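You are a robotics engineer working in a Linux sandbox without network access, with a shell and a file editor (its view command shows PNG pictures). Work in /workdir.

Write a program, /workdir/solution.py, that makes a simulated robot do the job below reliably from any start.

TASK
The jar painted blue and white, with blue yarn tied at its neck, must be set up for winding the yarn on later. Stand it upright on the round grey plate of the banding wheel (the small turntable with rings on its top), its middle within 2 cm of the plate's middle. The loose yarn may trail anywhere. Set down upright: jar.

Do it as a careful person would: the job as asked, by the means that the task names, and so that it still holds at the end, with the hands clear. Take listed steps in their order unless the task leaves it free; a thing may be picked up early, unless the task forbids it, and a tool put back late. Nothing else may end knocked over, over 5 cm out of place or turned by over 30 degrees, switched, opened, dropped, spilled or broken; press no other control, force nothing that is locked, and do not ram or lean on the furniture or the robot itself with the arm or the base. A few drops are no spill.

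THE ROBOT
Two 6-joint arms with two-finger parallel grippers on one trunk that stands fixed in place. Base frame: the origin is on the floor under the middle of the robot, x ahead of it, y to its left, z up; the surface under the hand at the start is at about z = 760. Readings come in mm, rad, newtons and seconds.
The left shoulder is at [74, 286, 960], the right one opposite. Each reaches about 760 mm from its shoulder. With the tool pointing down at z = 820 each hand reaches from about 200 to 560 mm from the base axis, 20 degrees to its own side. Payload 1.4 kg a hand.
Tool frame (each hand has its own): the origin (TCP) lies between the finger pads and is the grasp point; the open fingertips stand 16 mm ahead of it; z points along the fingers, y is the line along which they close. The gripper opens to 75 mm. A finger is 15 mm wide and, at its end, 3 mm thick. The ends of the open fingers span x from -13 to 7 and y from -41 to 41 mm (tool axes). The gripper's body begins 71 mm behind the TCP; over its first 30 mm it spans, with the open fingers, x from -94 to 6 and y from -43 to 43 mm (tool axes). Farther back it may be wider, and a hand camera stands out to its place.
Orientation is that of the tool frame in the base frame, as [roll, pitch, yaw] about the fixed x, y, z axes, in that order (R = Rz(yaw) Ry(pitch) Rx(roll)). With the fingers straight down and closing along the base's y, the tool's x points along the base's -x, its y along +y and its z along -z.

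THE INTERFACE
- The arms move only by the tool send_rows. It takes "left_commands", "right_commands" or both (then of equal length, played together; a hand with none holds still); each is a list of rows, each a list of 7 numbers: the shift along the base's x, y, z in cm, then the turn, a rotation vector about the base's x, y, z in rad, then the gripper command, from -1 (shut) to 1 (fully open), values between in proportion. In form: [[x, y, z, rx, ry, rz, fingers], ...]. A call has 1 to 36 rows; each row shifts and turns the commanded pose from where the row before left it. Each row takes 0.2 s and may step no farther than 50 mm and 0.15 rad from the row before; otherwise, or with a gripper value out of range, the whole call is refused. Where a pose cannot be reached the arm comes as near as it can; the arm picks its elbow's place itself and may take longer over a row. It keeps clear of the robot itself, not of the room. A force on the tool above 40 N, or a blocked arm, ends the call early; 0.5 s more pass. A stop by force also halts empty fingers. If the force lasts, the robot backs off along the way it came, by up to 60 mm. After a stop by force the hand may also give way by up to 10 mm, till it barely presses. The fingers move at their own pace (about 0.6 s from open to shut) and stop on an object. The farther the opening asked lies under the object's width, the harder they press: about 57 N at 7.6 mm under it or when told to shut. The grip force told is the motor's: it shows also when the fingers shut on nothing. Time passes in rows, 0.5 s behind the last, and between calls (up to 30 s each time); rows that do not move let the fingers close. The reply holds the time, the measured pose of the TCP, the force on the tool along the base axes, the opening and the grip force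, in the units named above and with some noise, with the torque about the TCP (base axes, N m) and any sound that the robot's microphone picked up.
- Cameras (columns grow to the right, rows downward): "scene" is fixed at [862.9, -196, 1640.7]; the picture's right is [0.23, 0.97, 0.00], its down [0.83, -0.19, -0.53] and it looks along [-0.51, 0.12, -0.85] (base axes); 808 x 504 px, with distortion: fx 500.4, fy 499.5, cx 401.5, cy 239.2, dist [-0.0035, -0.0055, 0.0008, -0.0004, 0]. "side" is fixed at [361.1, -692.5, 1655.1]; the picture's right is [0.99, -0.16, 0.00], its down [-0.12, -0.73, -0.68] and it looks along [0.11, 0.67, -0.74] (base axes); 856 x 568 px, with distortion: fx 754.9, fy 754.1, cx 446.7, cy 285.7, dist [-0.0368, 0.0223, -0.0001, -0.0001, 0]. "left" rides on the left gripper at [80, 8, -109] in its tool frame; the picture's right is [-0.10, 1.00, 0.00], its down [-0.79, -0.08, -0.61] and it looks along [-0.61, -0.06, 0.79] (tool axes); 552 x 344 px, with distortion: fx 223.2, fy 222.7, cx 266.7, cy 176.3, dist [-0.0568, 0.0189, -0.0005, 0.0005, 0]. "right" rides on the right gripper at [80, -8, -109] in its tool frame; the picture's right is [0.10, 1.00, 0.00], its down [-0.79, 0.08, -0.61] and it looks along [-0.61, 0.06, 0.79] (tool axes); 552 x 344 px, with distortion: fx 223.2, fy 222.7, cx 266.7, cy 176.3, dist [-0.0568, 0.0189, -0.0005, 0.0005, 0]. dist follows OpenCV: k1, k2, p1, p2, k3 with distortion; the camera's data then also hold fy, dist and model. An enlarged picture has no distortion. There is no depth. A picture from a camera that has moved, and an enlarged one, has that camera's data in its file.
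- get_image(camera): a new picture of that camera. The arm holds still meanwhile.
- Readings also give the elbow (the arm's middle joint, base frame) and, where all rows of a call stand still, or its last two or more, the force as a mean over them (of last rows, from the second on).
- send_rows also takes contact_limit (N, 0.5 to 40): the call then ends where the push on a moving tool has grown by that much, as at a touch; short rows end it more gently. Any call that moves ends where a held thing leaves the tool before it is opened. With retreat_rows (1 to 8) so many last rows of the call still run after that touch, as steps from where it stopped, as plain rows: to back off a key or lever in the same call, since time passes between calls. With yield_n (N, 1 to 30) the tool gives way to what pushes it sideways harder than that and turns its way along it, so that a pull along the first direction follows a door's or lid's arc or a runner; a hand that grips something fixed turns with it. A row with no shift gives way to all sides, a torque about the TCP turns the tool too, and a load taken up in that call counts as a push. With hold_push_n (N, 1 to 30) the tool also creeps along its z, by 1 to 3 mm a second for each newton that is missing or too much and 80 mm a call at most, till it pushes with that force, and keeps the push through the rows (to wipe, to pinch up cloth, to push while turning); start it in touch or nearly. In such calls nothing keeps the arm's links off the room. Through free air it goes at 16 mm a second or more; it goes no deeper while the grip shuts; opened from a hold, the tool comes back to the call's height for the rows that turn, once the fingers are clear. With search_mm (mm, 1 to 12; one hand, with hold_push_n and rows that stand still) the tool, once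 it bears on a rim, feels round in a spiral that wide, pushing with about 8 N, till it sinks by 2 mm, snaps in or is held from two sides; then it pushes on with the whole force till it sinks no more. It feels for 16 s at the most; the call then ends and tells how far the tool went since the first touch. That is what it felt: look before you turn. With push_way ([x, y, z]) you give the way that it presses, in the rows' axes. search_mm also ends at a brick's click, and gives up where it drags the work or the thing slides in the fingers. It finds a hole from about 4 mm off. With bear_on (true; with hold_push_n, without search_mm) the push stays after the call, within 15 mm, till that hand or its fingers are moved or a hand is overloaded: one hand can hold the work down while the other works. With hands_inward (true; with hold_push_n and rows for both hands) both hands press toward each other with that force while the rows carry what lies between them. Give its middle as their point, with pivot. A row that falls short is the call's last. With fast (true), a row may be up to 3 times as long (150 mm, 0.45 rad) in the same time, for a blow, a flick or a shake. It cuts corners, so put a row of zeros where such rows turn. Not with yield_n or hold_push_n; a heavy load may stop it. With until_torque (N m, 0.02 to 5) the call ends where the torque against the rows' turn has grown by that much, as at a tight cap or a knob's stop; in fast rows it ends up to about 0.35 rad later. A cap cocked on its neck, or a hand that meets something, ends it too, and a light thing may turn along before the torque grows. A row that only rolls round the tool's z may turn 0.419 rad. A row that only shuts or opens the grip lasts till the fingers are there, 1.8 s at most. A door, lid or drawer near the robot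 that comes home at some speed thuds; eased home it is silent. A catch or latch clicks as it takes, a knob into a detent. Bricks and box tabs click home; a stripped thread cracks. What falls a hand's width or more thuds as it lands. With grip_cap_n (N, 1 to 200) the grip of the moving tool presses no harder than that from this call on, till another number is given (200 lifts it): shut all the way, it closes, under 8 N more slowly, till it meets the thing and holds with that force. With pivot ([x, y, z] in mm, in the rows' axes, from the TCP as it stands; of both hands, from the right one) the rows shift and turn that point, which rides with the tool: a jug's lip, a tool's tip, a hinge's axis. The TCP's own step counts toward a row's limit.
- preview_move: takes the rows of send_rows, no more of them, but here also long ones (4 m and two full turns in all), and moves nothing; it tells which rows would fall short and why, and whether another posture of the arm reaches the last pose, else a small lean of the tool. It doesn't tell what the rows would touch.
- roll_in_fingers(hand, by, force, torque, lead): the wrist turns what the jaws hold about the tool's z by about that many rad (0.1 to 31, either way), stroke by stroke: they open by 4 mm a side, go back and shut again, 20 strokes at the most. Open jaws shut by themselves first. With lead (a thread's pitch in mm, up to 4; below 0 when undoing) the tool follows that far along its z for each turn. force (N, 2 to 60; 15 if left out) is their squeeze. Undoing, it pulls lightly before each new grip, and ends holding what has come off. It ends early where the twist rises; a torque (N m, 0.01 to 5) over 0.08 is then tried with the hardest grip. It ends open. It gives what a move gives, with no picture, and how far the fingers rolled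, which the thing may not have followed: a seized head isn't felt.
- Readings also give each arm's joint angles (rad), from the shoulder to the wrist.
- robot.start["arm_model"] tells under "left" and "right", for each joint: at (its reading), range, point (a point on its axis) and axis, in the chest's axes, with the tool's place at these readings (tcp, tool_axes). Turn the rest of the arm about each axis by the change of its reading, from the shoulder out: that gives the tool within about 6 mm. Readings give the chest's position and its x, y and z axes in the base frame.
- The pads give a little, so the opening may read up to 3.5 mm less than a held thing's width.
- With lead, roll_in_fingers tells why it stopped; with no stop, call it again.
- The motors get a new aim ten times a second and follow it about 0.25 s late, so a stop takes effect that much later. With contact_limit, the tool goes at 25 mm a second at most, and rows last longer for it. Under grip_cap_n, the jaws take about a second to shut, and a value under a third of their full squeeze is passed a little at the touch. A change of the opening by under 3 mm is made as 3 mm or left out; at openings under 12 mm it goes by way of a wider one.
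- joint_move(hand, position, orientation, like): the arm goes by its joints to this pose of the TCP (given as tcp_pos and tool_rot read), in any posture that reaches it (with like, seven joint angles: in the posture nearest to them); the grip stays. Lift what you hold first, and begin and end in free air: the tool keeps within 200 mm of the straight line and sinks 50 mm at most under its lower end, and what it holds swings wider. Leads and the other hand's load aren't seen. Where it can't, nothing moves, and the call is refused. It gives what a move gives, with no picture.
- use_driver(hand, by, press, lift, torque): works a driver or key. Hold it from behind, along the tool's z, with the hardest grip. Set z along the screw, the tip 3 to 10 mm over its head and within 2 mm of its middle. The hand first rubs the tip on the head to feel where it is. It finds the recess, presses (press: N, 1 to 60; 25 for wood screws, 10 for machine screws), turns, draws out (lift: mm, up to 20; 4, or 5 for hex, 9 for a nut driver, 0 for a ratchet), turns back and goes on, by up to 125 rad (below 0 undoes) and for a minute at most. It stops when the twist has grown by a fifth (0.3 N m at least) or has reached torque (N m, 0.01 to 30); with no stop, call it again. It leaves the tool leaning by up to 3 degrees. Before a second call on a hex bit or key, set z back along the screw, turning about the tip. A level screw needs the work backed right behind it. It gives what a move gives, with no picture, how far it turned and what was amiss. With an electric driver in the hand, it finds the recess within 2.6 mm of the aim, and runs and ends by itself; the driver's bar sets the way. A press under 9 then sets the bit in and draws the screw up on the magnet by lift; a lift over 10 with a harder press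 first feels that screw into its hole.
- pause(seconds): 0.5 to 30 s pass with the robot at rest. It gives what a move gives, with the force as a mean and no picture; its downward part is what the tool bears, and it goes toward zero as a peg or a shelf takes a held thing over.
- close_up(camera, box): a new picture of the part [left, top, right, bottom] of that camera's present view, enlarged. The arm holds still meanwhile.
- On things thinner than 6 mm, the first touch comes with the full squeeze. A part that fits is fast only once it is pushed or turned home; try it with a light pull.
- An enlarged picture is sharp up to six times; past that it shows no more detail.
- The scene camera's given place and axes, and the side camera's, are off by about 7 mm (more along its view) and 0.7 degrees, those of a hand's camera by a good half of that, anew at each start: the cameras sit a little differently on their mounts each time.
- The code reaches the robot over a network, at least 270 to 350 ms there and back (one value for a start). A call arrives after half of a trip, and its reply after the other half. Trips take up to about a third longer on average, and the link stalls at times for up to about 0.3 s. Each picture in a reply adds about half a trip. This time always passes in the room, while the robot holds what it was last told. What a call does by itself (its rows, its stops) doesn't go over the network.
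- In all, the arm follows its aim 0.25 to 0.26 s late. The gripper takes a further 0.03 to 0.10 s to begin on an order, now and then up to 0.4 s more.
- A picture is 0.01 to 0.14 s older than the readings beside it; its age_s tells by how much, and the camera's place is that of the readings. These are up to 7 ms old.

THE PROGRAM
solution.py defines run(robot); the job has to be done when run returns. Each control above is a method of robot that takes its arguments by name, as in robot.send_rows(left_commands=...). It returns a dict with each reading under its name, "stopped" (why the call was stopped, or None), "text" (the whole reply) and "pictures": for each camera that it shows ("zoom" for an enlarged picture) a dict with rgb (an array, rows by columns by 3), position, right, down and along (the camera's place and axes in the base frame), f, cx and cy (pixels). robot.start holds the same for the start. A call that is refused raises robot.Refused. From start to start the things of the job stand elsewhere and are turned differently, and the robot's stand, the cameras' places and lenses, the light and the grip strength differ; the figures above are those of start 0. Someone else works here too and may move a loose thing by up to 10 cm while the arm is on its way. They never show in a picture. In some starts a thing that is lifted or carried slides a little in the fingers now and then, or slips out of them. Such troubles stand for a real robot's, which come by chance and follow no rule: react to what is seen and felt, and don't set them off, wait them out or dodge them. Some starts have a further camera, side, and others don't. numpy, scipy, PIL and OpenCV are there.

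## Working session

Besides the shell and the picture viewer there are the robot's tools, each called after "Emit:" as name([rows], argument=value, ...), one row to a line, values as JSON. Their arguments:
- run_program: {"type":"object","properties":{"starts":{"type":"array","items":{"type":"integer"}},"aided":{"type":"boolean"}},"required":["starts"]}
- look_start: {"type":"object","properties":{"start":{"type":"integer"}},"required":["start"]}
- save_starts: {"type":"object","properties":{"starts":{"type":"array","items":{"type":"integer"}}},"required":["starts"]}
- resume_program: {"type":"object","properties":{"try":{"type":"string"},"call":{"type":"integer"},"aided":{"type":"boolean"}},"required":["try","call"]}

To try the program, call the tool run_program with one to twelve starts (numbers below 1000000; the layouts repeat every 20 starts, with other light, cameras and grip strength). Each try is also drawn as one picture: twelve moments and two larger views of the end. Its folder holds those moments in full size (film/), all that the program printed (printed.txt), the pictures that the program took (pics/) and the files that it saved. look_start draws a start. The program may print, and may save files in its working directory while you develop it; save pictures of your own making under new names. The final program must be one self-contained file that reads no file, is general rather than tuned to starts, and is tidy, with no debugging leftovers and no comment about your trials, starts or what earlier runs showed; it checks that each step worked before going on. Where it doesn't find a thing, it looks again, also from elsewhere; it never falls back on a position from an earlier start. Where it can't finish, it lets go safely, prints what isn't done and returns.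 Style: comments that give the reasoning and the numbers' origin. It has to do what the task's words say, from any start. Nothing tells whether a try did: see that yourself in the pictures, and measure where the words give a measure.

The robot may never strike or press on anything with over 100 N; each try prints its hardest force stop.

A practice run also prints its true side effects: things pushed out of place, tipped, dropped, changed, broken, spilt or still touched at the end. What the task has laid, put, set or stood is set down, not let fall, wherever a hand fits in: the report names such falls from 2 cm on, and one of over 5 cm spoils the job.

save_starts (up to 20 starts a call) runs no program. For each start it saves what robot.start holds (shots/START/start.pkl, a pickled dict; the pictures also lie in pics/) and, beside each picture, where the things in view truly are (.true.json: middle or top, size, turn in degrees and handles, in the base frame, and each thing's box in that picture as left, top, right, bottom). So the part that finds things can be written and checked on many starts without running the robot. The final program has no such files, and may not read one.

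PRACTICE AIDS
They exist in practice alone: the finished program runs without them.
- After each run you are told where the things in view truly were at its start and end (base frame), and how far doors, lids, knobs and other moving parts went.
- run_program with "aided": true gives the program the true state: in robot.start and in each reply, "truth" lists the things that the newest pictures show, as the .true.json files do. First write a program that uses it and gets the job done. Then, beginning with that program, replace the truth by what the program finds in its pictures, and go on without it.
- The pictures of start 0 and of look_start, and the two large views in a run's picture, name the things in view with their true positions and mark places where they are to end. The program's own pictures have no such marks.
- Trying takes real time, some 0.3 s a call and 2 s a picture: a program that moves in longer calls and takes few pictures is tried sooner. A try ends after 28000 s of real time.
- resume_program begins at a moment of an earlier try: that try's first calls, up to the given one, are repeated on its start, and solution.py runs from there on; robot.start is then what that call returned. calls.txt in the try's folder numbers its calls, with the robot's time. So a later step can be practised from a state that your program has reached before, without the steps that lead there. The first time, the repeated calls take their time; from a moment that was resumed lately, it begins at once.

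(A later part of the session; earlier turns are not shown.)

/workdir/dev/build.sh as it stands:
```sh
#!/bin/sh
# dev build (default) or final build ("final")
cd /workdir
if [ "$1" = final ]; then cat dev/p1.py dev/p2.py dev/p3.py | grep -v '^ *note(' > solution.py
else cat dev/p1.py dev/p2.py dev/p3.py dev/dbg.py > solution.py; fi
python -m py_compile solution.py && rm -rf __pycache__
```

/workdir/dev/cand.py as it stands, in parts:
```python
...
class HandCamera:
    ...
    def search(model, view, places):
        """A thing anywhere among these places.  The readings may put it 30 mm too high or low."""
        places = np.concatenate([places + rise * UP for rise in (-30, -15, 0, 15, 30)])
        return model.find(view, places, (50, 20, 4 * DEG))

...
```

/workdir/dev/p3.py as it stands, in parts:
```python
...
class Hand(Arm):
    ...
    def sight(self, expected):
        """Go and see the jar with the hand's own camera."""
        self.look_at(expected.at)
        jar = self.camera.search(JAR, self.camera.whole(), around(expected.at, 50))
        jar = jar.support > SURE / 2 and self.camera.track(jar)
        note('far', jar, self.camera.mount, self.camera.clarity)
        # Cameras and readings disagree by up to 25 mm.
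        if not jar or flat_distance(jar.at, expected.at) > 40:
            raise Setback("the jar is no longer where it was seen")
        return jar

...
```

```bash
cd /workdir; cat dev/dbg.py | head -80; grep -n "note(" dev/p3.py; head -30 runs/027_start4455/trace.txt | cut -c1-220; awk 'length>100' solution.py | wc -l; grep -n "note\|truth\|open(\|pickle" solution.py
```

```text
# ---- development only
import pickle
np.set_printoptions(precision=1, suppress=True, linewidth=200)
LOG, STATE = [], {}
def note(*items):
    out = []
    for x in items:
        if isinstance(x, Pose): out.append('<%s t%s s%.2f>' % (x.at, x.axes[:2, 2] / DEG, x.support))
        elif isinstance(x, float): out.append('%.1f' % x)
        else: out.append(str(x))
    print('%5.1f' % STATE.get('t', 0), *out, STATE.pop('T', ''))
_track = HandCamera.track
_enl = HandCamera.enlarged
def enl(self, pts):
    STATE['v'] = _enl(self, pts); return STATE['v']
def track(self, jar):
    fit = _track(self, jar); v = STATE['v']
    f = fit or Pose(jar.at, jar.axes)
    if v is not None: LOG.append((v.picture, v.eye, jar.at, jar.axes, f.at, f.axes, f.support, self.arm.tcp, self.arm.axes))
    return fit
HandCamera.track, HandCamera.enlarged = track, enl
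class Spy:
    def __init__(self, robot): self._r = robot
    def __getattr__(self, k):
        f = getattr(self._r, k)
        if not callable(f) or isinstance(f, type): return f
        def g(**kw):
            rep = f(**kw); STATE['t'] = rep.get('time', STATE.get('t', 0))
            if 'sound' in rep.get('text', '').lower() or 'short' in rep.get('text', '').lower(): print('   TEXT', [l for l in rep['text'].split('\n') if 'sound' in l.lower() or 'short' in l.lower()])
            for t in rep.get('truth', []):
                if t['name'] == 'leaf-patterned jar': STATE['T'] = 'T%s %s %s' % (t['centre'][:2], t['foot_top_z'][0], t['tilt'])
            return rep
        return g
_run = run
def run(robot):
    import io, contextlib, traceback
    buf = io.StringIO()
    with contextlib.redirect_stdout(buf):
        try: _run(Spy(robot))
        except Exception: traceback.print_exc(file=buf)
    open('trace.txt', 'w').write(buf.getvalue())
    pickle.dump(LOG, open('log.pkl', 'wb'))
    print('\n'.join(l[:150] for l in buf.getvalue().split('\n') if l and not l[:5].strip().replace('.', '').isdigit()))
190:        note('far', jar, self.camera.mount, self.camera.clarity)
203:            note('approach', short, plan.error(jar), 'yaw %.0f' % (askew(jar, plan.toward) / DEG))
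240:        note('look', jar and self.plan.error(jar), self.hand.width)
260:            note('sink', plan.error(jar), hand.width)
281:        note('carry', self.jar.at - foot, self.height, self.hand.width)
338:    note('sided', vote)
370:            note('survey', *[pose for sight in sights for pose in (sight.jar, sight.plate)])
392:                note('way', camera.name, jar, plate - jar.at)
468:        note('plan', hand.name, plan.grip.height, plan.lean / DEG, (plan.toward - hand.toward(seen.at)) / DEG, plan.turn_to and (plan.turn_to[0] - seen.at, (plan.turn_to[1] - plan.toward) / DEG))
  0.0 plate scene <[406.2  26.5 824.1] t[ 0.3 -0.5] s0.91> <[406.3  26.9 824.1] t[ 0.3 -0.8] s0.89> 
  0.0 plate side <[397.7  16.1 813.6] t[-0.1  0.2] s0.90> <[397.4  17.5 811.4] t[-0.1  0. ] s0.91> 
  0.0 survey <[540.1 -21.5 760.4] t[ 0.7 -1. ] s0.80> <[406.3  26.9 824.1] t[ 0.3 -0.8] s0.89> <[532.5 -33.7 752.6] t[0.  0.3] s0.84> <[397.4  17.5 811.4] t[-0.1  0. ] s0.91> 
  0.0 sided -124.9 
 18.8 track <[535.7 -28.9 746.8] t[3.9 0.6] s0.75> [-1.   1.   1.3] 
 18.8 far <[535.7 -28.9 746.8] t[3.9 0.6] s0.75> [ 1.5 -3.4 -7.5] 0.8 
 18.8 sided 176.9 
 18.8 plan left 105.0 50.0 10.8 None 
 25.3 track <[539.  -32.5 748.9] t[3.7 1.2] s0.62> [ 2.9 -2.4  2.1] 
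 25.3 approach 90 [-93.   -3.   63.3] yaw 1 
 28.9 track <[540.5 -32.9 750.8] t[3.7 1.2] s0.70> [ 1.4 -0.4  2. ] 
 28.9 approach 45 [-47.1  -0.5  50.8] yaw -1 
 31.7 track <[540.7 -35.1 752.3] t[3.5 1.4] s0.77> [-0.2 -1.8  1.5] 
 31.7 approach 18 [-18.6   1.3  44.8] yaw -3 
 34.1 track <[540.4 -35.5 753. ] t[3.4 1.5] s0.77> [-0.5 -0.2  0.7] 
 34.1 approach 3 [-2.8  0.2 40.8] yaw -2 
 36.3 sink [ 0.9 -0.3 36.3] 75.0 
 38.0 sink [ 1.9 -0.3 28.9] 75.0 
 39.6 sink [-0.9 -0.  20.3] 75.0 
 41.3 sink [-0.3  0.7 11.9] 75.0 
 43.0 sink [0.7 0.3 4. ] 75.0 
 44.4 sink [ 0.6  0.8 -0.8] 75.0 
 46.1 track <[541.4 -36.  753.5] t[3.2 1.1] s0.56> [ 0.5 -0.4 -0.1] 
 46.1 look [-0.   0.9 -0.8] 71.7 
 46.1 plate scene <[405.8  26.4 823.8] t[ 0.3 -0.3] s0.56> <[406.5  27.  824.2] t[ 0.3 -0.5] s0.59> 
 46.1 way scene <[541.6 -20.8 763.3] t[ 0.6 -1. ] s0.62> [-135.3   47.7   60.7] 
 46.1 plate side <[397.6  16.2 813.4] t[-0.1  0.1] s0.75> <[397.4  17.6 811.2] t[-0.1  0. ] s0.77> 
 46.1 way side <[533.2 -32.8 751.5] t[-0.3 -0. ] s0.65> [-135.8   50.3   59.8] 
 52.6 carry [ -7.6   3.4 -10.4] 2.1 71.5 
 54.3 carry [ -8.9   6.8 -11. ] 3.2 71.5 
0
```

```bash
cd /workdir; cat > /tmp/chk.py <<'E'
import re,glob,numpy as np
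def poses(l):
    return [(np.array(m[0].split(),float),float(m[1])) for m in re.findall(r'<\[([^\]]*)\] t\[[^\]]*\] s([\d.]+)>',l)]
D=[];L=[]
for f in sorted(glob.glob('runs/02[1-8]_*/trace.txt')):
    cur=None;start=None;seq=None
    for l in open(f):
        w=l.split()
        if len(w)<2: continue
        if w[1]=='survey':
            p=poses(l); pr=[(p[i],p[i+1]) for i in range(0,len(p)-1,2)]
            if pr:
                b=max(pr,key=lambda q:min(q[0][1],q[1][1])); cur=b[0][0] if b[0][1]>.4 else None
        if w[1]=='far' and cur is not None:
            p=poses(l)
            if p: D.append((np.linalg.norm((p[0][0]-cur)[:2]),f))
        if w[1]=='approach' and w[2]=='3':
            start=float(re.search(r'\[([^\]]*)\]',l).group(1).split()[2]);seq=[]
        if w[1]=='sink' and seq is not None:
            seq.append(float(re.search(r'\[([^\]]*)\]',l).group(1).split()[2]))
        if w[1]=='look' and seq:
            lag=max([8*(i+1)-(start-a) for i,a in enumerate(seq) if a>=2.5] or [0])
            L.append((lag,seq[-1],f));seq=None
D.sort(reverse=True);L.sort(reverse=True)
print(len(D),[(round(d,1),f[5:-10]) for d,f in D[:8]])
print(len(L),[(round(a,1),b,f[5:-10]) for a,b,f in L[:8]])
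E
python /tmp/chk.py
```

```text
82 [(np.float64(27.8), '027_start87653'), (np.float64(25.5), '021_start27'), (np.float64(25.2), '022_start33'), (np.float64(24.1), '027_start718276'), (np.float64(22.1), '021_start28'), (np.float64(21.1), '021_start25'), (np.float64(19.7), '021_start25'), (np.float64(19.5), '021_start25')]
68 [(67.5, 21.3, '026_start48804'), (66.1, 18.1, '026_start48804'), (24.3, -13.2, '023_start524203'), (12.9, 0.4, '022_start45'), (11.8, 0.7, '026_start99402'), (10.0, 1.1, '024_start150016'), (9.4, 1.1, '023_start40725'), (9.1, -2.5, '024_start34')]
```

```bash
cd /workdir; sed -i 's/# Cameras and readings disagree by up to 25 mm\./# Cameras and readings disagree by up to 30 mm./' dev/p3.py; dev/build.sh final; cp solution.py dev/final_030.py; md5sum solution.py; python -m pyflakes solution.py 2>/dev/null; tail -8 solution.py; python -c "
for s in [134500,271821,602142,39763,845184,17705,493226,958647,226808,351289,684930,72951]: print(s, s%20, end='; ')"
```

```text
5a21af38404a7ed197e584b4ae2f6cb7  solution.py
        raise Stuck(f"{ATTEMPTS} attempts did not get it there")


def run(robot):
    try:
        print(f"Done: the jar stands {Job(robot).run():.0f} mm from the plate's middle.")
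    except Stuck as reason:
        print(f"Not done: the jar is not set up on the plate's middle, since {reason}.")
134500 0; 271821 1; 602142 2; 39763 3; 845184 4; 17705 5; 493226 6; 958647 7; 226808 8; 351289 9; 684930 10; 72951 11; 
```

Emit:
run_program(starts=[134500,271821,602142,39763,845184,17705,493226,958647,226808,351289,684930,72951])

```text
start 134500: the program ran to its end; ended at 245 s after 146 calls; force stops 0; side effects: none; picture: runs/030_start134500/film.png
truly, at the start (base frame, mm): leaf-patterned jar middle [714.0, -220.0, 827.0], turned -69.0 degrees; banding wheel top [410.0, 14.0, 820.0], turned -135.0 degrees; glue gun switch middle [220.0, -685.0, 854.0], slid to 0.0 (shut 0.0, open 13.0); banding wheel head middle [410.0, 14.0, 814.0], turned to -0.0 degrees (shut 0.0, open 360.0); pearl flower middle [230.0, -484.0, 762.0], turned -101.0 degrees; pearl flower middle [217.0, -497.0, 762.0], turned -84.0 degrees; pearl flower middle [244.0, -498.0, 762.0], turned -16.0 degrees; pearl flower middle [231.0, -511.0, 762.0], turned 1.0 degrees; pearl flower middle [243.0, -472.0, 762.0], turned -118.0 degrees; pearl flower middle [204.0, -510.0, 762.0], turned -67.0 degrees; pearl flower middle [257.0, -486.0, 762.0], turned -33.0 degrees; pearl flower middle [219.0, -524.0, 762.0], turned 18.0 degrees; pearl flower middle [245.0, -525.0, 762.0], turned 86.0 degrees; backing card middle [244.0, -498.0, 760.0], turned -135.0 degrees; pearl flower middle [233.0, -538.0, 762.0], turned 103.0 degrees; pearl flower middle [255.0, -459.0, 762.0], turned -135.0 degrees
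truly, at the end (base frame, mm): leaf-patterned jar middle [411.0, 20.0, 888.0], turned 44.0 degrees; banding wheel top [410.0, 14.0, 820.0], turned -138.0 degrees; pearl flower middle [243.0, -472.0, 762.0], turned -118.0 degrees; pearl flower middle [255.0, -459.0, 762.0], turned -135.0 degrees; pearl flower middle [257.0, -486.0, 762.0], turned -33.0 degrees; pearl flower middle [230.0, -484.0, 762.0], turned -101.0 degrees; pearl flower middle [269.0, -473.0, 762.0], turned -50.0 degrees; pearl flower middle [244.0, -498.0, 762.0], turned -16.0 degrees; pearl flower middle [271.0, -500.0, 762.0], turned 52.0 degrees; pearl flower middle [217.0, -497.0, 762.0], turned -84.0 degrees; pearl flower middle [284.0, -487.0, 762.0], turned 35.0 degrees; backing card middle [244.0, -498.0, 760.0], turned -135.0 degrees; pearl flower middle [231.0, -511.0, 762.0], turned 1.0 degrees; pearl flower middle [258.0, -513.0, 762.0], turned 69.0 degrees; pearl flower middle [245.0, -525.0, 762.0], turned 86.0 degrees; pearl flower middle [204.0, -510.0, 762.0], turned -67.0 degrees
truly, parts that move: glue gun switch slides from 0 (shut) to 13 (open) mm: 0 at the start, 0 to 0 on the way, 0 at the end; banding wheel head turns from 0 (shut) to 360 (open) degrees: -0 at the start, -4.9 to -0 on the way, -3.4 at the end; yellow tea light button slides from 0 (shut) to 2 (open) mm: -0 at the start, -0 to -0 on the way, -0 at the end; hot-melt rod in the glue gun slides from 0 (shut) to 46 (open) mm: 0 at the start, 0 to 0 on the way, 0 at the end; glue gun trigger turns from 0 (shut) to 22 (open) degrees: -0 at the start, -0 to -0 on the way, -0 at the end; leaf punch lever turns from 0 (shut) to 14 (open) degrees: -0 at the start, -0 to -0 on the way, -0 at the end; white tea light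 button slides from 0 (shut) to 2 (open) mm: -0 at the start, -0 to -0 on the way, -0 at the end
Done: the jar stands 6 mm from the plate's middle.

start 271821: the program ran to its end; ended at 323 s after 140 calls; force stops 0; side effects: jar tipped; picture: runs/030_start271821/film.png
truly, at the start (base frame, mm): leaf-patterned jar middle [763.0, -89.0, 827.0], turned 55.0 degrees; banding wheel top [516.0, 191.0, 820.0], turned -135.0 degrees; banding wheel head middle [516.0, 191.0, 814.0], turned to -0.0 degrees (shut 0.0, open 360.0); banding wheel middle [516.0, 191.0, 781.0], turned -135.0 degrees; pearl flower middle [323.0, -320.0, 762.0], turned -84.0 degrees; wooden heart middle [247.0, -339.0, 762.0], turned -135.0 degrees; pearl flower middle [310.0, -333.0, 762.0], turned -67.0 degrees; backing card middle [350.0, -322.0, 760.0], turned -135.0 degrees; pearl flower middle [325.0, -347.0, 762.0], turned 18.0 degrees; pearl flower middle [339.0, -361.0, 762.0], turned 103.0 degrees; wooden star middle [214.0, -379.0, 762.0], turned -110.0 degrees; wooden heart middle [176.0, -410.0, 762.0], turned -85.0 degrees; glitter foam strip middle [431.0, -382.0, 761.0], turned -138.0 degrees; glitter foam strip middle [390.0, -418.0, 761.0], turned -132.0 degrees; glue gun switch middle [326.0, -508.0, 854.0], slid to 0.0 (shut 0.0, open 13.0); wooden star middle [145.0, -450.0, 762.0], turned -60.0 degrees
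truly, at the end (base frame, mm): leaf-patterned jar middle [656.0, 17.0, 802.0], turned -78.0 degrees; banding wheel top [516.0, 191.0, 820.0], turned -135.0 degrees; glue gun switch middle [326.0, -508.0, 854.0], slid to 0.0 (shut 0.0, open 13.0); hot-melt rod in the glue gun middle [355.0, -558.0, 856.0], slid to 0.0 (shut 0.0, open 46.0); glue gun middle [323.0, -504.0, 808.0], turned 120.0 degrees; glue gun trigger middle [328.0, -511.0, 793.0], turned to -0.0 degrees (shut 0.0, open 22.0); wooden heart middle [176.0, -410.0, 762.0], turned -85.0 degrees; wooden star middle [214.0, -379.0, 762.0], turned -110.0 degrees; wooden star middle [145.0, -450.0, 762.0], turned -60.0 degrees; wooden heart middle [247.0, -339.0, 762.0], turned -135.0 degrees; pearl flower middle [310.0, -333.0, 762.0], turned -67.0 degrees; glitter foam strip middle [390.0, -418.0, 761.0], turned -132.0 degrees; pearl flower middle [337.0, -334.0, 762.0], turned 1.0 degrees; hair dryer middle [170.0, -647.0, 793.0], turned 43.0 degrees; backing card middle [350.0, -322.0, 760.0], turned -135.0 degrees; hair dryer switch middle [151.0, -683.0, 811.0], slid to 0.0 (shut 0.0, open 14.0)
truly, parts that move: banding wheel head turns from 0 (shut) to 360 (open) degrees: -0 at the start, -0 to -0 on the way, -0 at the end; glue gun switch slides from 0 (shut) to 13 (open) mm: 0 at the start, 0 to 0 on the way, 0 at the end; leaf punch lever turns from 0 (shut) to 14 (open) degrees: -0 at the start, -0 to -0 on the way, -0 at the end; white tea light button slides from 0 (shut) to 2 (open) mm: -0 at the start, -0 to -0 on the way, -0 at the end; pink tea light button slides from 0 (shut) to 2 (open) mm: -0 at the start, -0 to -0 on the way, -0 at the end; yellow tea light button slides from 0 (shut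) to 2 (open) mm: -0 at the start, -0 to -0 on the way, -0 at the end; hot-melt rod in the glue gun slides from 0 (shut) to 46 (open) mm: 0 at the start, 0 to 0 on the way, 0 at the end; glue gun trigger turns from 0 (shut) to 22 (open) degrees: -0 at the start, -0 to -0 on the way, -0 at the end
Setback: the right arm stopped: stopped in row 28 (right hand): the held thing left the tool; the commanded pose is now the measured one.
Setback: the right arm stopped: stopped in row 11 (right hand): the held thing left the tool; the commanded pose is now the measured one.
Not done: the jar is not set up on the plate's middle, since no camera shows the jar standing upright.

start 602142: the program ran to its end; ended at 145 s after 91 calls; force stops 0; side effects: none; picture: runs/030_start602142/film.png
truly, at the start (base frame, mm): leaf-patterned jar middle [764.0, 189.0, 827.0], turned 7.0 degrees; banding wheel top [587.0, -120.0, 820.0], turned -45.0 degrees; square glass jar middle [332.0, 467.0, 822.0], turned -45.0 degrees; paint brush middle [287.0, 564.0, 765.0], turned 43.0 degrees; paint brush middle [263.0, 597.0, 765.0], turned 45.0 degrees; paint brush middle [237.0, 631.0, 765.0], turned 47.0 degrees; rinsing glass middle [449.0, 583.0, 815.0], turned -45.0 degrees; wooden plaque middle [385.0, 725.0, 766.0], turned -41.0 degrees; banding wheel head middle [587.0, -120.0, 814.0], turned to -0.0 degrees (shut 0.0, open 360.0); square glass jar middle [594.0, 559.0, 822.0], turned -45.0 degrees; banding wheel middle [587.0, -120.0, 781.0], turned -45.0 degrees; old label middle [620.0, 533.0, 809.0], turned 45.0 degrees; brush pot middle [447.0, 800.0, 807.0], turned -45.0 degrees
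truly, at the end (base frame, mm): leaf-patterned jar middle [586.0, -123.0, 888.0], turned -41.0 degrees; banding wheel top [587.0, -120.0, 820.0], turned -44.0 degrees; square glass jar middle [332.0, 467.0, 822.0], turned -45.0 degrees; paint brush middle [287.0, 564.0, 765.0], turned 43.0 degrees; paint brush middle [263.0, 597.0, 765.0], turned 45.0 degrees; paint brush middle [237.0, 631.0, 765.0], turned 47.0 degrees; rinsing glass middle [449.0, 583.0, 815.0], turned -45.0 degrees; wooden plaque middle [385.0, 725.0, 766.0], turned -41.0 degrees; square glass jar middle [594.0, 559.0, 822.0], turned -45.0 degrees; old label middle [620.0, 533.0, 809.0], turned 45.0 degrees; brush pot middle [447.0, 800.0, 807.0], turned -45.0 degrees
truly, parts that move: banding wheel head turns from 0 (shut) to 360 (open) degrees: -0 at the start, -0 to 1.4 on the way, 1.2 at the end; white tea light button slides from 0 (shut) to 2 (open) mm: -0 at the start, -0 to -0 on the way, -0 at the end; pink tea light button slides from 0 (shut) to 2 (open) mm: -0 at the start, -0 to -0 on the way, -0 at the end; yellow tea light button slides from 0 (shut) to 2 (open) mm: -0 at the start, -0 to -0 on the way, -0 at the end
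Done: the jar stands 2 mm from the plate's middle.

start 39763: the program ran to its end; ended at 219 s after 131 calls; force stops 0; side effects: none; picture: runs/030_start39763/film.png
truly, at the start (base frame, mm): leaf-patterned jar middle [693.0, 160.0, 827.0], turned -78.0 degrees; banding wheel top [516.0, -120.0, 820.0], turned -45.0 degrees; banding wheel head middle [516.0, -120.0, 814.0], turned to -0.0 degrees (shut 0.0, open 360.0); square glass jar middle [262.0, 467.0, 822.0], turned -45.0 degrees; banding wheel middle [516.0, -120.0, 781.0], turned -45.0 degrees; length of yarn middle [560.0, 252.0, 767.0]
truly, at the end (base frame, mm): leaf-patterned jar middle [515.0, -125.0, 888.0], turned -45.0 degrees; banding wheel top [516.0, -120.0, 820.0], turned -46.0 degrees; square glass jar middle [262.0, 467.0, 822.0], turned -45.0 degrees; paint brush middle [216.0, 564.0, 765.0], turned 43.0 degrees; rinsing glass middle [378.0, 583.0, 815.0], turned -45.0 degrees; paint brush middle [192.0, 597.0, 765.0], turned 45.0 degrees; paint brush middle [166.0, 631.0, 765.0], turned 47.0 degrees; square glass jar middle [523.0, 559.0, 822.0], turned -45.0 degrees; old label middle [549.0, 533.0, 809.0], turned 45.0 degrees; blue paint pot lid middle [608.0, 460.0, 818.0], turned -35.0 degrees; blue paint pot middle [608.0, 460.0, 790.0], turned -35.0 degrees
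truly, parts that move: banding wheel head turns from 0 (shut) to 360 (open) degrees: -0 at the start, -1 to 2.2 on the way, -1 at the end; white tea light button slides from 0 (shut) to 2 (open) mm: -0 at the start, -0 to -0 on the way, -0 at the end; yellow tea light button slides from 0 (shut) to 2 (open) mm: -0 at the start, -0 to -0 on the way, -0 at the end; pink tea light button slides from 0 (shut) to 2 (open) mm: -0 at the start, -0 to -0 on the way, -0 at the end
Setback: the left arm stopped: stopped in row 17 (left hand): the held thing left the tool; the commanded pose is now the measured one.
Done: the jar stands 4 mm from the plate's middle.

start 845184: the program ran to its end; ended at 427 s after 242 calls; force stops 0; side effects: none; picture: runs/030_start845184/film.png
truly, at the start (base frame, mm): leaf-patterned jar middle [709.0, -54.0, 827.0], turned -89.0 degrees; banding wheel top [445.0, 50.0, 820.0], turned -135.0 degrees; banding wheel head middle [445.0, 50.0, 814.0], turned to -0.0 degrees (shut 0.0, open 360.0); banding wheel middle [445.0, 50.0, 781.0], turned -135.0 degrees; length of yarn middle [554.0, -130.0, 768.0]; pearl flower middle [291.0, -424.0, 762.0], turned -135.0 degrees; pearl flower middle [278.0, -436.0, 762.0], turned -118.0 degrees; pearl flower middle [305.0, -438.0, 762.0], turned -50.0 degrees; pearl flower middle [265.0, -449.0, 762.0], turned -101.0 degrees; pearl flower middle [292.0, -450.0, 762.0], turned -33.0 degrees; pearl flower middle [319.0, -452.0, 762.0], turned 35.0 degrees; pearl flower middle [253.0, -462.0, 762.0], turned -84.0 degrees; pearl flower middle [279.0, -463.0, 762.0], turned -16.0 degrees; backing card middle [279.0, -463.0, 760.0], turned -135.0 degrees; pearl flower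 middle [306.0, -465.0, 762.0], turned 52.0 degrees; pearl flower middle [240.0, -474.0, 762.0], turned -67.0 degrees
truly, at the end (base frame, mm): leaf-patterned jar middle [447.0, 54.0, 888.0], turned -138.0 degrees; glue gun switch middle [255.0, -650.0, 854.0], slid to 0.0 (shut 0.0, open 13.0); pearl flower middle [240.0, -474.0, 762.0], turned -67.0 degrees; pearl flower middle [253.0, -462.0, 762.0], turned -84.0 degrees; pearl flower middle [254.0, -489.0, 762.0], turned 18.0 degrees; pearl flower middle [267.0, -476.0, 762.0], turned 1.0 degrees; pearl flower middle [265.0, -449.0, 762.0], turned -101.0 degrees; pearl flower middle [279.0, -463.0, 762.0], turned -16.0 degrees; pearl flower middle [268.0, -503.0, 762.0], turned 103.0 degrees; pearl flower middle [278.0, -436.0, 762.0], turned -118.0 degrees; backing card middle [279.0, -463.0, 760.0], turned -135.0 degrees; pearl flower middle [294.0, -477.0, 762.0], turned 69.0 degrees; pearl flower middle [305.0, -438.0, 762.0], turned -50.0 degrees; wooden heart middle [176.0, -480.0, 762.0], turned -135.0 degrees; glue gun middle [253.0, -645.0, 808.0], turned 120.0 degrees; wooden star middle [144.0, -521.0, 762.0], turned -110.0 degrees
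truly, parts that move: banding wheel head turns from 0 (shut) to 360 (open) degrees: -0 at the start, -1.6 to -0 on the way, -1.6 at the end; white tea light button slides from 0 (shut) to 2 (open) mm: -0 at the start, -0 to -0 on the way, -0 at the end; pink tea light button slides from 0 (shut) to 2 (open) mm: -0 at the start, -0 to -0 on the way, -0 at the end; glue gun switch slides from 0 (shut) to 13 (open) mm: 0 at the start, 0 to 0 on the way, 0 at the end; glue gun trigger turns from 0 (shut) to 22 (open) degrees: -0 at the start, -0 to -0 on the way, -0 at the end; leaf punch lever turns from 0 (shut) to 14 (open) degrees: -0 at the start, -0 to -0 on the way, -0 at the end; yellow tea light button slides from 0 (shut) to 2 (open) mm: -0 at the start, -0 to -0 on the way, -0 at the end
Setback: the right arm stopped: stopped in row 4 (right hand): the held thing left the tool; the commanded pose is now the measured one.
Setback: the right arm stopped: stopped in row 7 (right hand): the held thing left the tool; the commanded pose is now the measured one.
Done: the jar stands 4 mm from the plate's middle.

start 17705: the program ran to its end; ended at 140 s after 91 calls; force stops 0; side effects: none; picture: runs/030_start17705/film.png
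truly, at the start (base frame, mm): leaf-patterned jar middle [539.0, -59.0, 827.0], turned 77.0 degrees; banding wheel top [445.0, 50.0, 820.0], turned -135.0 degrees; banding wheel head middle [445.0, 50.0, 814.0], turned to -0.0 degrees (shut 0.0, open 360.0); banding wheel middle [445.0, 50.0, 781.0], turned -135.0 degrees; pearl flower middle [291.0, -424.0, 762.0], turned -135.0 degrees; pearl flower middle [278.0, -436.0, 762.0], turned -118.0 degrees; pearl flower middle [305.0, -438.0, 762.0], turned -50.0 degrees; pearl flower middle [265.0, -449.0, 762.0], turned -101.0 degrees; pearl flower middle [292.0, -450.0, 762.0], turned -33.0 degrees; pearl flower middle [319.0, -452.0, 762.0], turned 35.0 degrees; pearl flower middle [253.0, -462.0, 762.0], turned -84.0 degrees; pearl flower middle [279.0, -463.0, 762.0], turned -16.0 degrees; backing card middle [279.0, -463.0, 760.0], turned -135.0 degrees; pearl flower middle [306.0, -465.0, 762.0], turned 52.0 degrees; pearl flower middle [240.0, -474.0, 762.0], turned -67.0 degrees; pearl flower middle [267.0, -476.0, 762.0], turned 1.0 degrees
truly, at the end (base frame, mm): leaf-patterned jar middle [447.0, 53.0, 888.0], turned 52.0 degrees; banding wheel top [445.0, 50.0, 820.0], turned -138.0 degrees; glue gun switch middle [255.0, -650.0, 854.0], slid to 0.0 (shut 0.0, open 13.0); pearl flower middle [253.0, -462.0, 762.0], turned -84.0 degrees; pearl flower middle [240.0, -474.0, 762.0], turned -67.0 degrees; pearl flower middle [267.0, -476.0, 762.0], turned 1.0 degrees; pearl flower middle [254.0, -489.0, 762.0], turned 18.0 degrees; pearl flower middle [265.0, -449.0, 762.0], turned -101.0 degrees; pearl flower middle [279.0, -463.0, 762.0], turned -16.0 degrees; pearl flower middle [281.0, -490.0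, 762.0], turned 86.0 degrees; pearl flower middle [268.0, -503.0, 762.0], turned 103.0 degrees; backing card middle [279.0, -463.0, 760.0], turned -135.0 degrees; pearl flower middle [278.0, -436.0, 762.0], turned -118.0 degrees; pearl flower middle [294.0, -477.0, 762.0], turned 69.0 degrees; pearl flower middle [292.0, -450.0, 762.0], turned -33.0 degrees; pearl flower middle [306.0, -465.0, 762.0], turned 52.0 degrees
truly, parts that move: banding wheel head turns from 0 (shut) to 360 (open) degrees: -0 at the start, -3.9 to -0 on the way, -2.7 at the end; glue gun switch slides from 0 (shut) to 13 (open) mm: 0 at the start, 0 to 0 on the way, 0 at the end
Done: the jar stands 4 mm from the plate's middle.

start 493226: the program ran to its end; ended at 147 s after 94 calls; force stops 0; side effects: none; picture: runs/030_start493226/film.png
truly, at the start (base frame, mm): leaf-patterned jar middle [672.0, 13.0, 827.0], turned 16.0 degrees; banding wheel top [481.0, 85.0, 820.0], turned -135.0 degrees; banding wheel head middle [481.0, 85.0, 814.0], turned to -0.0 degrees (shut 0.0, open 360.0); banding wheel middle [481.0, 85.0, 781.0], turned -135.0 degrees; pearl flower middle [326.0, -388.0, 762.0], turned -135.0 degrees; pearl flower middle [313.0, -401.0, 762.0], turned -118.0 degrees; pearl flower middle [340.0, -402.0, 762.0], turned -50.0 degrees; pearl flower middle [301.0, -414.0, 762.0], turned -101.0 degrees; pearl flower middle [327.0, -415.0, 762.0], turned -33.0 degrees; length of yarn middle [572.0, -56.0, 768.0]; pearl flower middle [288.0, -426.0, 762.0], turned -84.0 degrees; pearl flower middle [354.0, -416.0, 762.0], turned 35.0 degrees; pearl flower middle [315.0, -428.0, 762.0], turned -16.0 degrees; backing card middle [315.0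, -428.0, 760.0], turned -135.0 degrees; pearl flower middle [275.0, -439.0, 762.0], turned -67.0 degrees; pearl flower middle [342.0, -429.0, 762.0], turned 52.0 degrees
truly, at the end (base frame, mm): leaf-patterned jar middle [482.0, 87.0, 888.0], turned 36.0 degrees; banding wheel top [481.0, 85.0, 820.0], turned -135.0 degrees; glue gun switch middle [291.0, -614.0, 854.0], slid to 0.0 (shut 0.0, open 13.0); glue gun middle [288.0, -610.0, 808.0], turned 120.0 degrees; hot-melt rod in the glue gun middle [319.0, -664.0, 856.0], slid to 0.0 (shut 0.0, open 46.0); wooden heart middle [212.0, -445.0, 762.0], turned -135.0 degrees; pearl flower middle [275.0, -439.0, 762.0], turned -67.0 degrees; pearl flower middle [289.0, -453.0, 762.0], turned 18.0 degrees; pearl flower middle [303.0, -467.0, 762.0], turned 103.0 degrees; wooden star middle [179.0, -485.0, 762.0], turned -110.0 degrees; pearl flower middle [288.0, -426.0, 762.0], turned -84.0 degrees; pearl flower middle [302.0, -440.0, 762.0], turned 1.0 degrees; pearl flower middle [316.0, -455.0, 762.0], turned 86.0 degrees; pearl flower middle [301.0, -414.0, 762.0], turned -101.0 degrees; pearl flower middle [315.0, -428.0, 762.0], turned -16.0 degrees; glue gun trigger middle [292.0, -617.0, 793.0], turned to -0.0 degrees (shut 0.0, open 22.0)
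truly, parts that move: banding wheel head turns from 0 (shut) to 360 (open) degrees: -0 at the start, -0.1 to 0.6 on the way, 0.1 at the end; white tea light button slides from 0 (shut) to 2 (open) mm: -0 at the start, -0 to -0 on the way, -0 at the end; glue gun switch slides from 0 (shut) to 13 (open) mm: 0 at the start, 0 to 0 on the way, 0 at the end; hot-melt rod in the glue gun slides from 0 (shut) to 46 (open) mm: 0 at the start, 0 to 0 on the way, 0 at the end; glue gun trigger turns from 0 (shut) to 22 (open) degrees: -0 at the start, -0 to -0 on the way, -0 at the end
Done: the jar stands 3 mm from the plate's middle.

start 958647: the program ran to its end; ended at 143 s after 93 calls; force stops 0; side effects: none; picture: runs/030_start958647/film.png
truly, at the start (base frame, mm): leaf-patterned jar middle [753.0, -118.0, 827.0], turned 62.0 degrees; banding wheel top [481.0, 85.0, 820.0], turned -135.0 degrees; banding wheel head middle [481.0, 85.0, 814.0], turned to -0.0 degrees (shut 0.0, open 360.0); banding wheel middle [481.0, 85.0, 781.0], turned -135.0 degrees; pearl flower middle [326.0, -388.0, 762.0], turned -135.0 degrees; pearl flower middle [313.0, -401.0, 762.0], turned -118.0 degrees; pearl flower middle [340.0, -402.0, 762.0], turned -50.0 degrees; pearl flower middle [301.0, -414.0, 762.0], turned -101.0 degrees; pearl flower middle [327.0, -415.0, 762.0], turned -33.0 degrees; pearl flower middle [354.0, -416.0, 762.0], turned 35.0 degrees; pearl flower middle [288.0, -426.0, 762.0], turned -84.0 degrees; pearl flower middle [315.0, -428.0, 762.0], turned -16.0 degrees; backing card middle [315.0, -428.0, 760.0], turned -135.0 degrees; pearl flower middle [342.0, -429.0, 762.0], turned 52.0 degrees; pearl flower middle [275.0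, -439.0, 762.0], turned -67.0 degrees; pearl flower middle [302.0, -440.0, 762.0], turned 1.0 degrees
truly, at the end (base frame, mm): leaf-patterned jar middle [481.0, 86.0, 888.0], turned 57.0 degrees; banding wheel top [481.0, 85.0, 820.0], turned -134.0 degrees; glue gun switch middle [291.0, -614.0, 854.0], slid to 0.0 (shut 0.0, open 13.0); pearl flower middle [275.0, -439.0, 762.0], turned -67.0 degrees; wooden heart middle [212.0, -445.0, 762.0], turned -135.0 degrees; pearl flower middle [303.0, -467.0, 762.0], turned 103.0 degrees; pearl flower middle [302.0, -440.0, 762.0], turned 1.0 degrees; glue gun middle [288.0, -610.0, 808.0], turned 120.0 degrees; pearl flower middle [316.0, -455.0, 762.0], turned 86.0 degrees; pearl flower middle [301.0, -414.0, 762.0], turned -101.0 degrees; pearl flower middle [315.0, -428.0, 762.0], turned -16.0 degrees; wooden star middle [179.0, -485.0, 762.0], turned -110.0 degrees; hot-melt rod in the glue gun middle [319.0, -664.0, 856.0], slid to 0.0 (shut 0.0, open 46.0); backing card middle [315.0, -428.0, 760.0], turned -135.0 degrees; pearl flower middle [329.0, -442.0, 762.0], turned 69.0 degrees; pearl flower middle [313.0, -401.0, 762.0], turned -118.0 degrees
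truly, parts that move: banding wheel head turns from 0 (shut) to 360 (open) degrees: -0 at the start, -0.2 to 0.5 on the way, 0.5 at the end; white tea light button slides from 0 (shut) to 2 (open) mm: -0 at the start, -0 to -0 on the way, -0 at the end; yellow tea light button slides from 0 (shut) to 2 (open) mm: -0 at the start, -0 to -0 on the way, -0 at the end; pink tea light button slides from 0 (shut) to 2 (open) mm: -0 at the start, -0 to -0 on the way, -0 at the end; glue gun switch slides from 0 (shut) to 13 (open) mm: 0 at the start, 0 to 0 on the way, 0 at the end; hot-melt rod in the glue gun slides from 0 (shut) to 46 (open) mm: 0 at the start, 0 to 0 on the way, 0 at the end
Done: the jar stands 3 mm from the plate's middle.

start 226808: the program ran to its end; ended at 132 s after 90 calls; force stops 0; side effects: none; picture: runs/030_start226808/film.png
truly, at the start (base frame, mm): leaf-patterned jar middle [599.0, -159.0, 827.0], turned -170.0 degrees; banding wheel top [445.0, -21.0, 820.0], turned -135.0 degrees; banding wheel head middle [445.0, -21.0, 814.0], turned to -0.0 degrees (shut 0.0, open 360.0); banding wheel middle [445.0, -21.0, 781.0], turned -135.0 degrees; pearl flower middle [291.0, -494.0, 762.0], turned -135.0 degrees; pearl flower middle [278.0, -507.0, 762.0], turned -118.0 degrees; pearl flower middle [305.0, -508.0, 762.0], turned -50.0 degrees; pearl flower middle [265.0, -520.0, 762.0], turned -101.0 degrees; pearl flower middle [292.0, -521.0, 762.0], turned -33.0 degrees; pearl flower middle [319.0, -522.0, 762.0], turned 35.0 degrees
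truly, at the end (base frame, mm): leaf-patterned jar middle [448.0, -20.0, 888.0], turned -145.0 degrees; banding wheel top [445.0, -21.0, 820.0], turned -133.0 degrees; pearl flower middle [278.0, -507.0, 762.0], turned -118.0 degrees; pearl flower middle [265.0, -520.0, 762.0], turned -101.0 degrees; pearl flower middle [291.0, -494.0, 762.0], turned -135.0 degrees; pearl flower middle [253.0, -532.0, 762.0], turned -84.0 degrees; pearl flower middle [292.0, -521.0, 762.0], turned -33.0 degrees; pearl flower middle [279.0, -534.0, 762.0], turned -16.0 degrees; pearl flower middle [305.0, -508.0, 762.0], turned -50.0 degrees; pearl flower middle [240.0, -545.0, 762.0], turned -67.0 degrees; pearl flower middle [267.0, -547.0, 762.0], turned 1.0 degrees; backing card middle [279.0, -534.0, 760.0], turned -135.0 degrees; pearl flower middle [254.0, -559.0, 762.0], turned 18.0 degrees; pearl flower middle [306.0, -535.0, 762.0], turned 52.0 degrees; pearl flower middle [294.0, -548.0, 762.0], turned 69.0 degrees; pearl flower middle [319.0, -522.0, 762.0], turned 35.0 degrees
truly, parts that move: banding wheel head turns from 0 (shut) to 360 (open) degrees: -0 at the start, -3.2 to 1.8 on the way, 1.7 at the end; white tea light button slides from 0 (shut) to 2 (open) mm: -0 at the start, -0 to -0 on the way, -0 at the end; yellow tea light button slides from 0 (shut) to 2 (open) mm: -0 at the start, -0 to -0 on the way, -0 at the end
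Done: the jar stands 4 mm from the plate's middle.

start 351289: the program ran to its end; ended at 135 s after 92 calls; force stops 0; side effects: none; picture: runs/030_start351289/film.png
truly, at the start (base frame, mm): leaf-patterned jar middle [622.0, -56.0, 827.0], turned -149.0 degrees; banding wheel top [445.0, 50.0, 820.0], turned -135.0 degrees; banding wheel head middle [445.0, 50.0, 814.0], turned to -0.0 degrees (shut 0.0, open 360.0); banding wheel middle [445.0, 50.0, 781.0], turned -135.0 degrees; pearl flower middle [291.0, -424.0, 762.0], turned -135.0 degrees; pearl flower middle [278.0, -436.0, 762.0], turned -118.0 degrees; pearl flower middle [305.0, -438.0, 762.0], turned -50.0 degrees; pearl flower middle [265.0, -449.0, 762.0], turned -101.0 degrees; pearl flower middle [292.0, -450.0, 762.0], turned -33.0 degrees; pearl flower middle [319.0, -452.0, 762.0], turned 35.0 degrees; pearl flower middle [253.0, -462.0, 762.0], turned -84.0 degrees; pearl flower middle [279.0, -463.0, 762.0], turned -16.0 degrees; backing card middle [279.0, -463.0, 760.0], turned -135.0 degrees; pearl flower middle [306.0, -465.0, 762.0], turned 52.0 degrees; pearl flower middle [240.0, -474.0, 762.0], turned -67.0 degrees; pearl flower middle [267.0, -476.0, 762.0], turned 1.0 degrees
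truly, at the end (base frame, mm): leaf-patterned jar middle [446.0, 51.0, 888.0], turned -137.0 degrees; banding wheel top [445.0, 50.0, 820.0], turned -133.0 degrees; glue gun switch middle [255.0, -650.0, 854.0], slid to 0.0 (shut 0.0, open 13.0); pearl flower middle [240.0, -474.0, 762.0], turned -67.0 degrees; pearl flower middle [253.0, -462.0, 762.0], turned -84.0 degrees; pearl flower middle [254.0, -489.0, 762.0], turned 18.0 degrees; pearl flower middle [267.0, -476.0, 762.0], turned 1.0 degrees; pearl flower middle [265.0, -449.0, 762.0], turned -101.0 degrees; pearl flower middle [279.0, -463.0, 762.0], turned -16.0 degrees; pearl flower middle [268.0, -503.0, 762.0], turned 103.0 degrees; pearl flower middle [281.0, -490.0, 762.0], turned 86.0 degrees; backing card middle [279.0, -463.0, 760.0], turned -135.0 degrees; pearl flower middle [278.0, -436.0, 762.0], turned -118.0 degrees; pearl flower middle [294.0, -477.0, 762.0], turned 69.0 degrees; pearl flower middle [292.0, -450.0, 762.0], turned -33.0 degrees; pearl flower middle [306.0, -465.0, 762.0], turned 52.0 degrees
truly, parts that move: banding wheel head turns from 0 (shut) to 360 (open) degrees: -0 at the start, -0 to 4.5 on the way, 1.7 at the end; white tea light button slides from 0 (shut) to 2 (open) mm: -0 at the start, -0 to -0 on the way, -0 at the end; glue gun switch slides from 0 (shut) to 13 (open) mm: 0 at the start, 0 to 0 on the way, 0 at the end
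Done: the jar stands 3 mm from the plate's middle.

start 684930: the program ran to its end; ended at 241 s after 137 calls; force stops 0; side effects: none; picture: runs/030_start684930/film.png
truly, at the start (base frame, mm): leaf-patterned jar middle [714.0, -106.0, 827.0], turned -88.0 degrees; banding wheel top [445.0, 50.0, 820.0], turned -135.0 degrees; banding wheel head middle [445.0, 50.0, 814.0], turned to -0.0 degrees (shut 0.0, open 360.0); banding wheel middle [445.0, 50.0, 781.0], turned -135.0 degrees; pearl flower middle [291.0, -424.0, 762.0], turned -135.0 degrees; pearl flower middle [278.0, -436.0, 762.0], turned -118.0 degrees; pearl flower middle [305.0, -438.0, 762.0], turned -50.0 degrees; length of yarn middle [550.0, -144.0, 768.0]; pearl flower middle [265.0, -449.0, 762.0], turned -101.0 degrees; pearl flower middle [292.0, -450.0, 762.0], turned -33.0 degrees; pearl flower middle [319.0, -452.0, 762.0], turned 35.0 degrees; pearl flower middle [279.0, -463.0, 762.0], turned -16.0 degrees; pearl flower middle [253.0, -462.0, 762.0], turned -84.0 degrees; backing card middle [279.0, -463.0, 760.0], turned -135.0 degrees; pearl flower middle [306.0, -465.0, 762.0], turned 52.0 degrees; pearl flower middle [267.0, -476.0, 762.0], turned 1.0 degrees
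truly, at the end (base frame, mm): leaf-patterned jar middle [446.0, 50.0, 888.0], turned -121.0 degrees; banding wheel top [445.0, 50.0, 820.0], turned -132.0 degrees; glue gun switch middle [255.0, -650.0, 854.0], slid to 0.0 (shut 0.0, open 13.0); pearl flower middle [253.0, -462.0, 762.0], turned -84.0 degrees; pearl flower middle [240.0, -474.0, 762.0], turned -67.0 degrees; pearl flower middle [267.0, -476.0, 762.0], turned 1.0 degrees; pearl flower middle [254.0, -489.0, 762.0], turned 18.0 degrees; pearl flower middle [265.0, -449.0, 762.0], turned -101.0 degrees; pearl flower middle [279.0, -463.0, 762.0], turned -16.0 degrees; pearl flower middle [281.0, -490.0, 762.0], turned 86.0 degrees; pearl flower middle [268.0, -503.0, 762.0], turned 103.0 degrees; pearl flower middle [278.0, -436.0, 762.0], turned -118.0 degrees; backing card middle [279.0, -463.0, 760.0], turned -135.0 degrees; pearl flower middle [294.0, -477.0, 762.0], turned 69.0 degrees; pearl flower middle [292.0, -450.0, 762.0], turned -33.0 degrees; pearl flower middle [306.0, -465.0, 762.0], turned 52.0 degrees
truly, parts that move: banding wheel head turns from 0 (shut) to 360 (open) degrees: -0 at the start, -1.1 to 3.2 on the way, 3.2 at the end; white tea light button slides from 0 (shut) to 2 (open) mm: -0 at the start, -0 to -0 on the way, -0 at the end; yellow tea light button slides from 0 (shut) to 2 (open) mm: -0 at the start, -0 to -0 on the way, -0 at the end; pink tea light button slides from 0 (shut) to 2 (open) mm: -0 at the start, -0 to -0 on the way, -0 at the end; glue gun switch slides from 0 (shut) to 13 (open) mm: 0 at the start, 0 to 0 on the way, 0 at the end
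Setback: the right arm stopped: stopped in row 13 (right hand): the held thing left the tool; the commanded pose is now the measured one.
Done: the jar stands 1 mm from the plate's middle.

start 72951: the program ran to its end; ended at 141 s after 92 calls; force stops 0; side effects: none; picture: runs/030_start72951/film.png
truly, at the start (base frame, mm): leaf-patterned jar middle [656.0, -58.0, 827.0], turned 42.0 degrees; banding wheel top [410.0, 14.0, 820.0], turned -135.0 degrees; banding wheel head middle [410.0, 14.0, 814.0], turned to -0.0 degrees (shut 0.0, open 360.0); banding wheel middle [410.0, 14.0, 781.0], turned -135.0 degrees; pearl flower middle [255.0, -459.0, 762.0], turned -135.0 degrees; pearl flower middle [269.0, -473.0, 762.0], turned -50.0 degrees; pearl flower middle [243.0, -472.0, 762.0], turned -118.0 degrees; pearl flower middle [284.0, -487.0, 762.0], turned 35.0 degrees; pearl flower middle [257.0, -486.0, 762.0], turned -33.0 degrees; pearl flower middle [230.0, -484.0, 762.0], turned -101.0 degrees; pearl flower middle [271.0, -500.0, 762.0], turned 52.0 degrees; pearl flower middle [244.0, -498.0, 762.0], turned -16.0 degrees; backing card middle [244.0, -498.0, 760.0], turned -135.0 degrees; pearl flower middle [217.0, -497.0, 762.0], turned -84.0 degrees; pearl flower middle [258.0, -513.0, 762.0], turned 69.0 degrees; pearl flower middle [231.0, -511.0, 762.0], turned 1.0 degrees
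truly, at the end (base frame, mm): leaf-patterned jar middle [411.0, 17.0, 888.0], turned 43.0 degrees; banding wheel top [410.0, 14.0, 820.0], turned -135.0 degrees; pearl flower middle [243.0, -472.0, 762.0], turned -118.0 degrees; pearl flower middle [255.0, -459.0, 762.0], turned -135.0 degrees; pearl flower middle [257.0, -486.0, 762.0], turned -33.0 degrees; pearl flower middle [269.0, -473.0, 762.0], turned -50.0 degrees; pearl flower middle [230.0, -484.0, 762.0], turned -101.0 degrees; pearl flower middle [244.0, -498.0, 762.0], turned -16.0 degrees; pearl flower middle [271.0, -500.0, 762.0], turned 52.0 degrees; pearl flower middle [284.0, -487.0, 762.0], turned 35.0 degrees; pearl flower middle [217.0, -497.0, 762.0], turned -84.0 degrees; backing card middle [244.0, -498.0, 760.0], turned -135.0 degrees; pearl flower middle [258.0, -513.0, 762.0], turned 69.0 degrees; pearl flower middle [231.0, -511.0, 762.0], turned 1.0 degrees; pearl flower middle [245.0, -525.0, 762.0], turned 86.0 degrees; pearl flower middle [204.0, -510.0, 762.0], turned -67.0 degrees
truly, parts that move: banding wheel head turns from 0 (shut) to 360 (open) degrees: -0 at the start, -1.4 to 0.4 on the way, 0.4 at the end; white tea light button slides from 0 (shut) to 2 (open) mm: -0 at the start, -0 to -0 on the way, -0 at the end
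Done: the jar stands 3 mm from the plate's middle.
```

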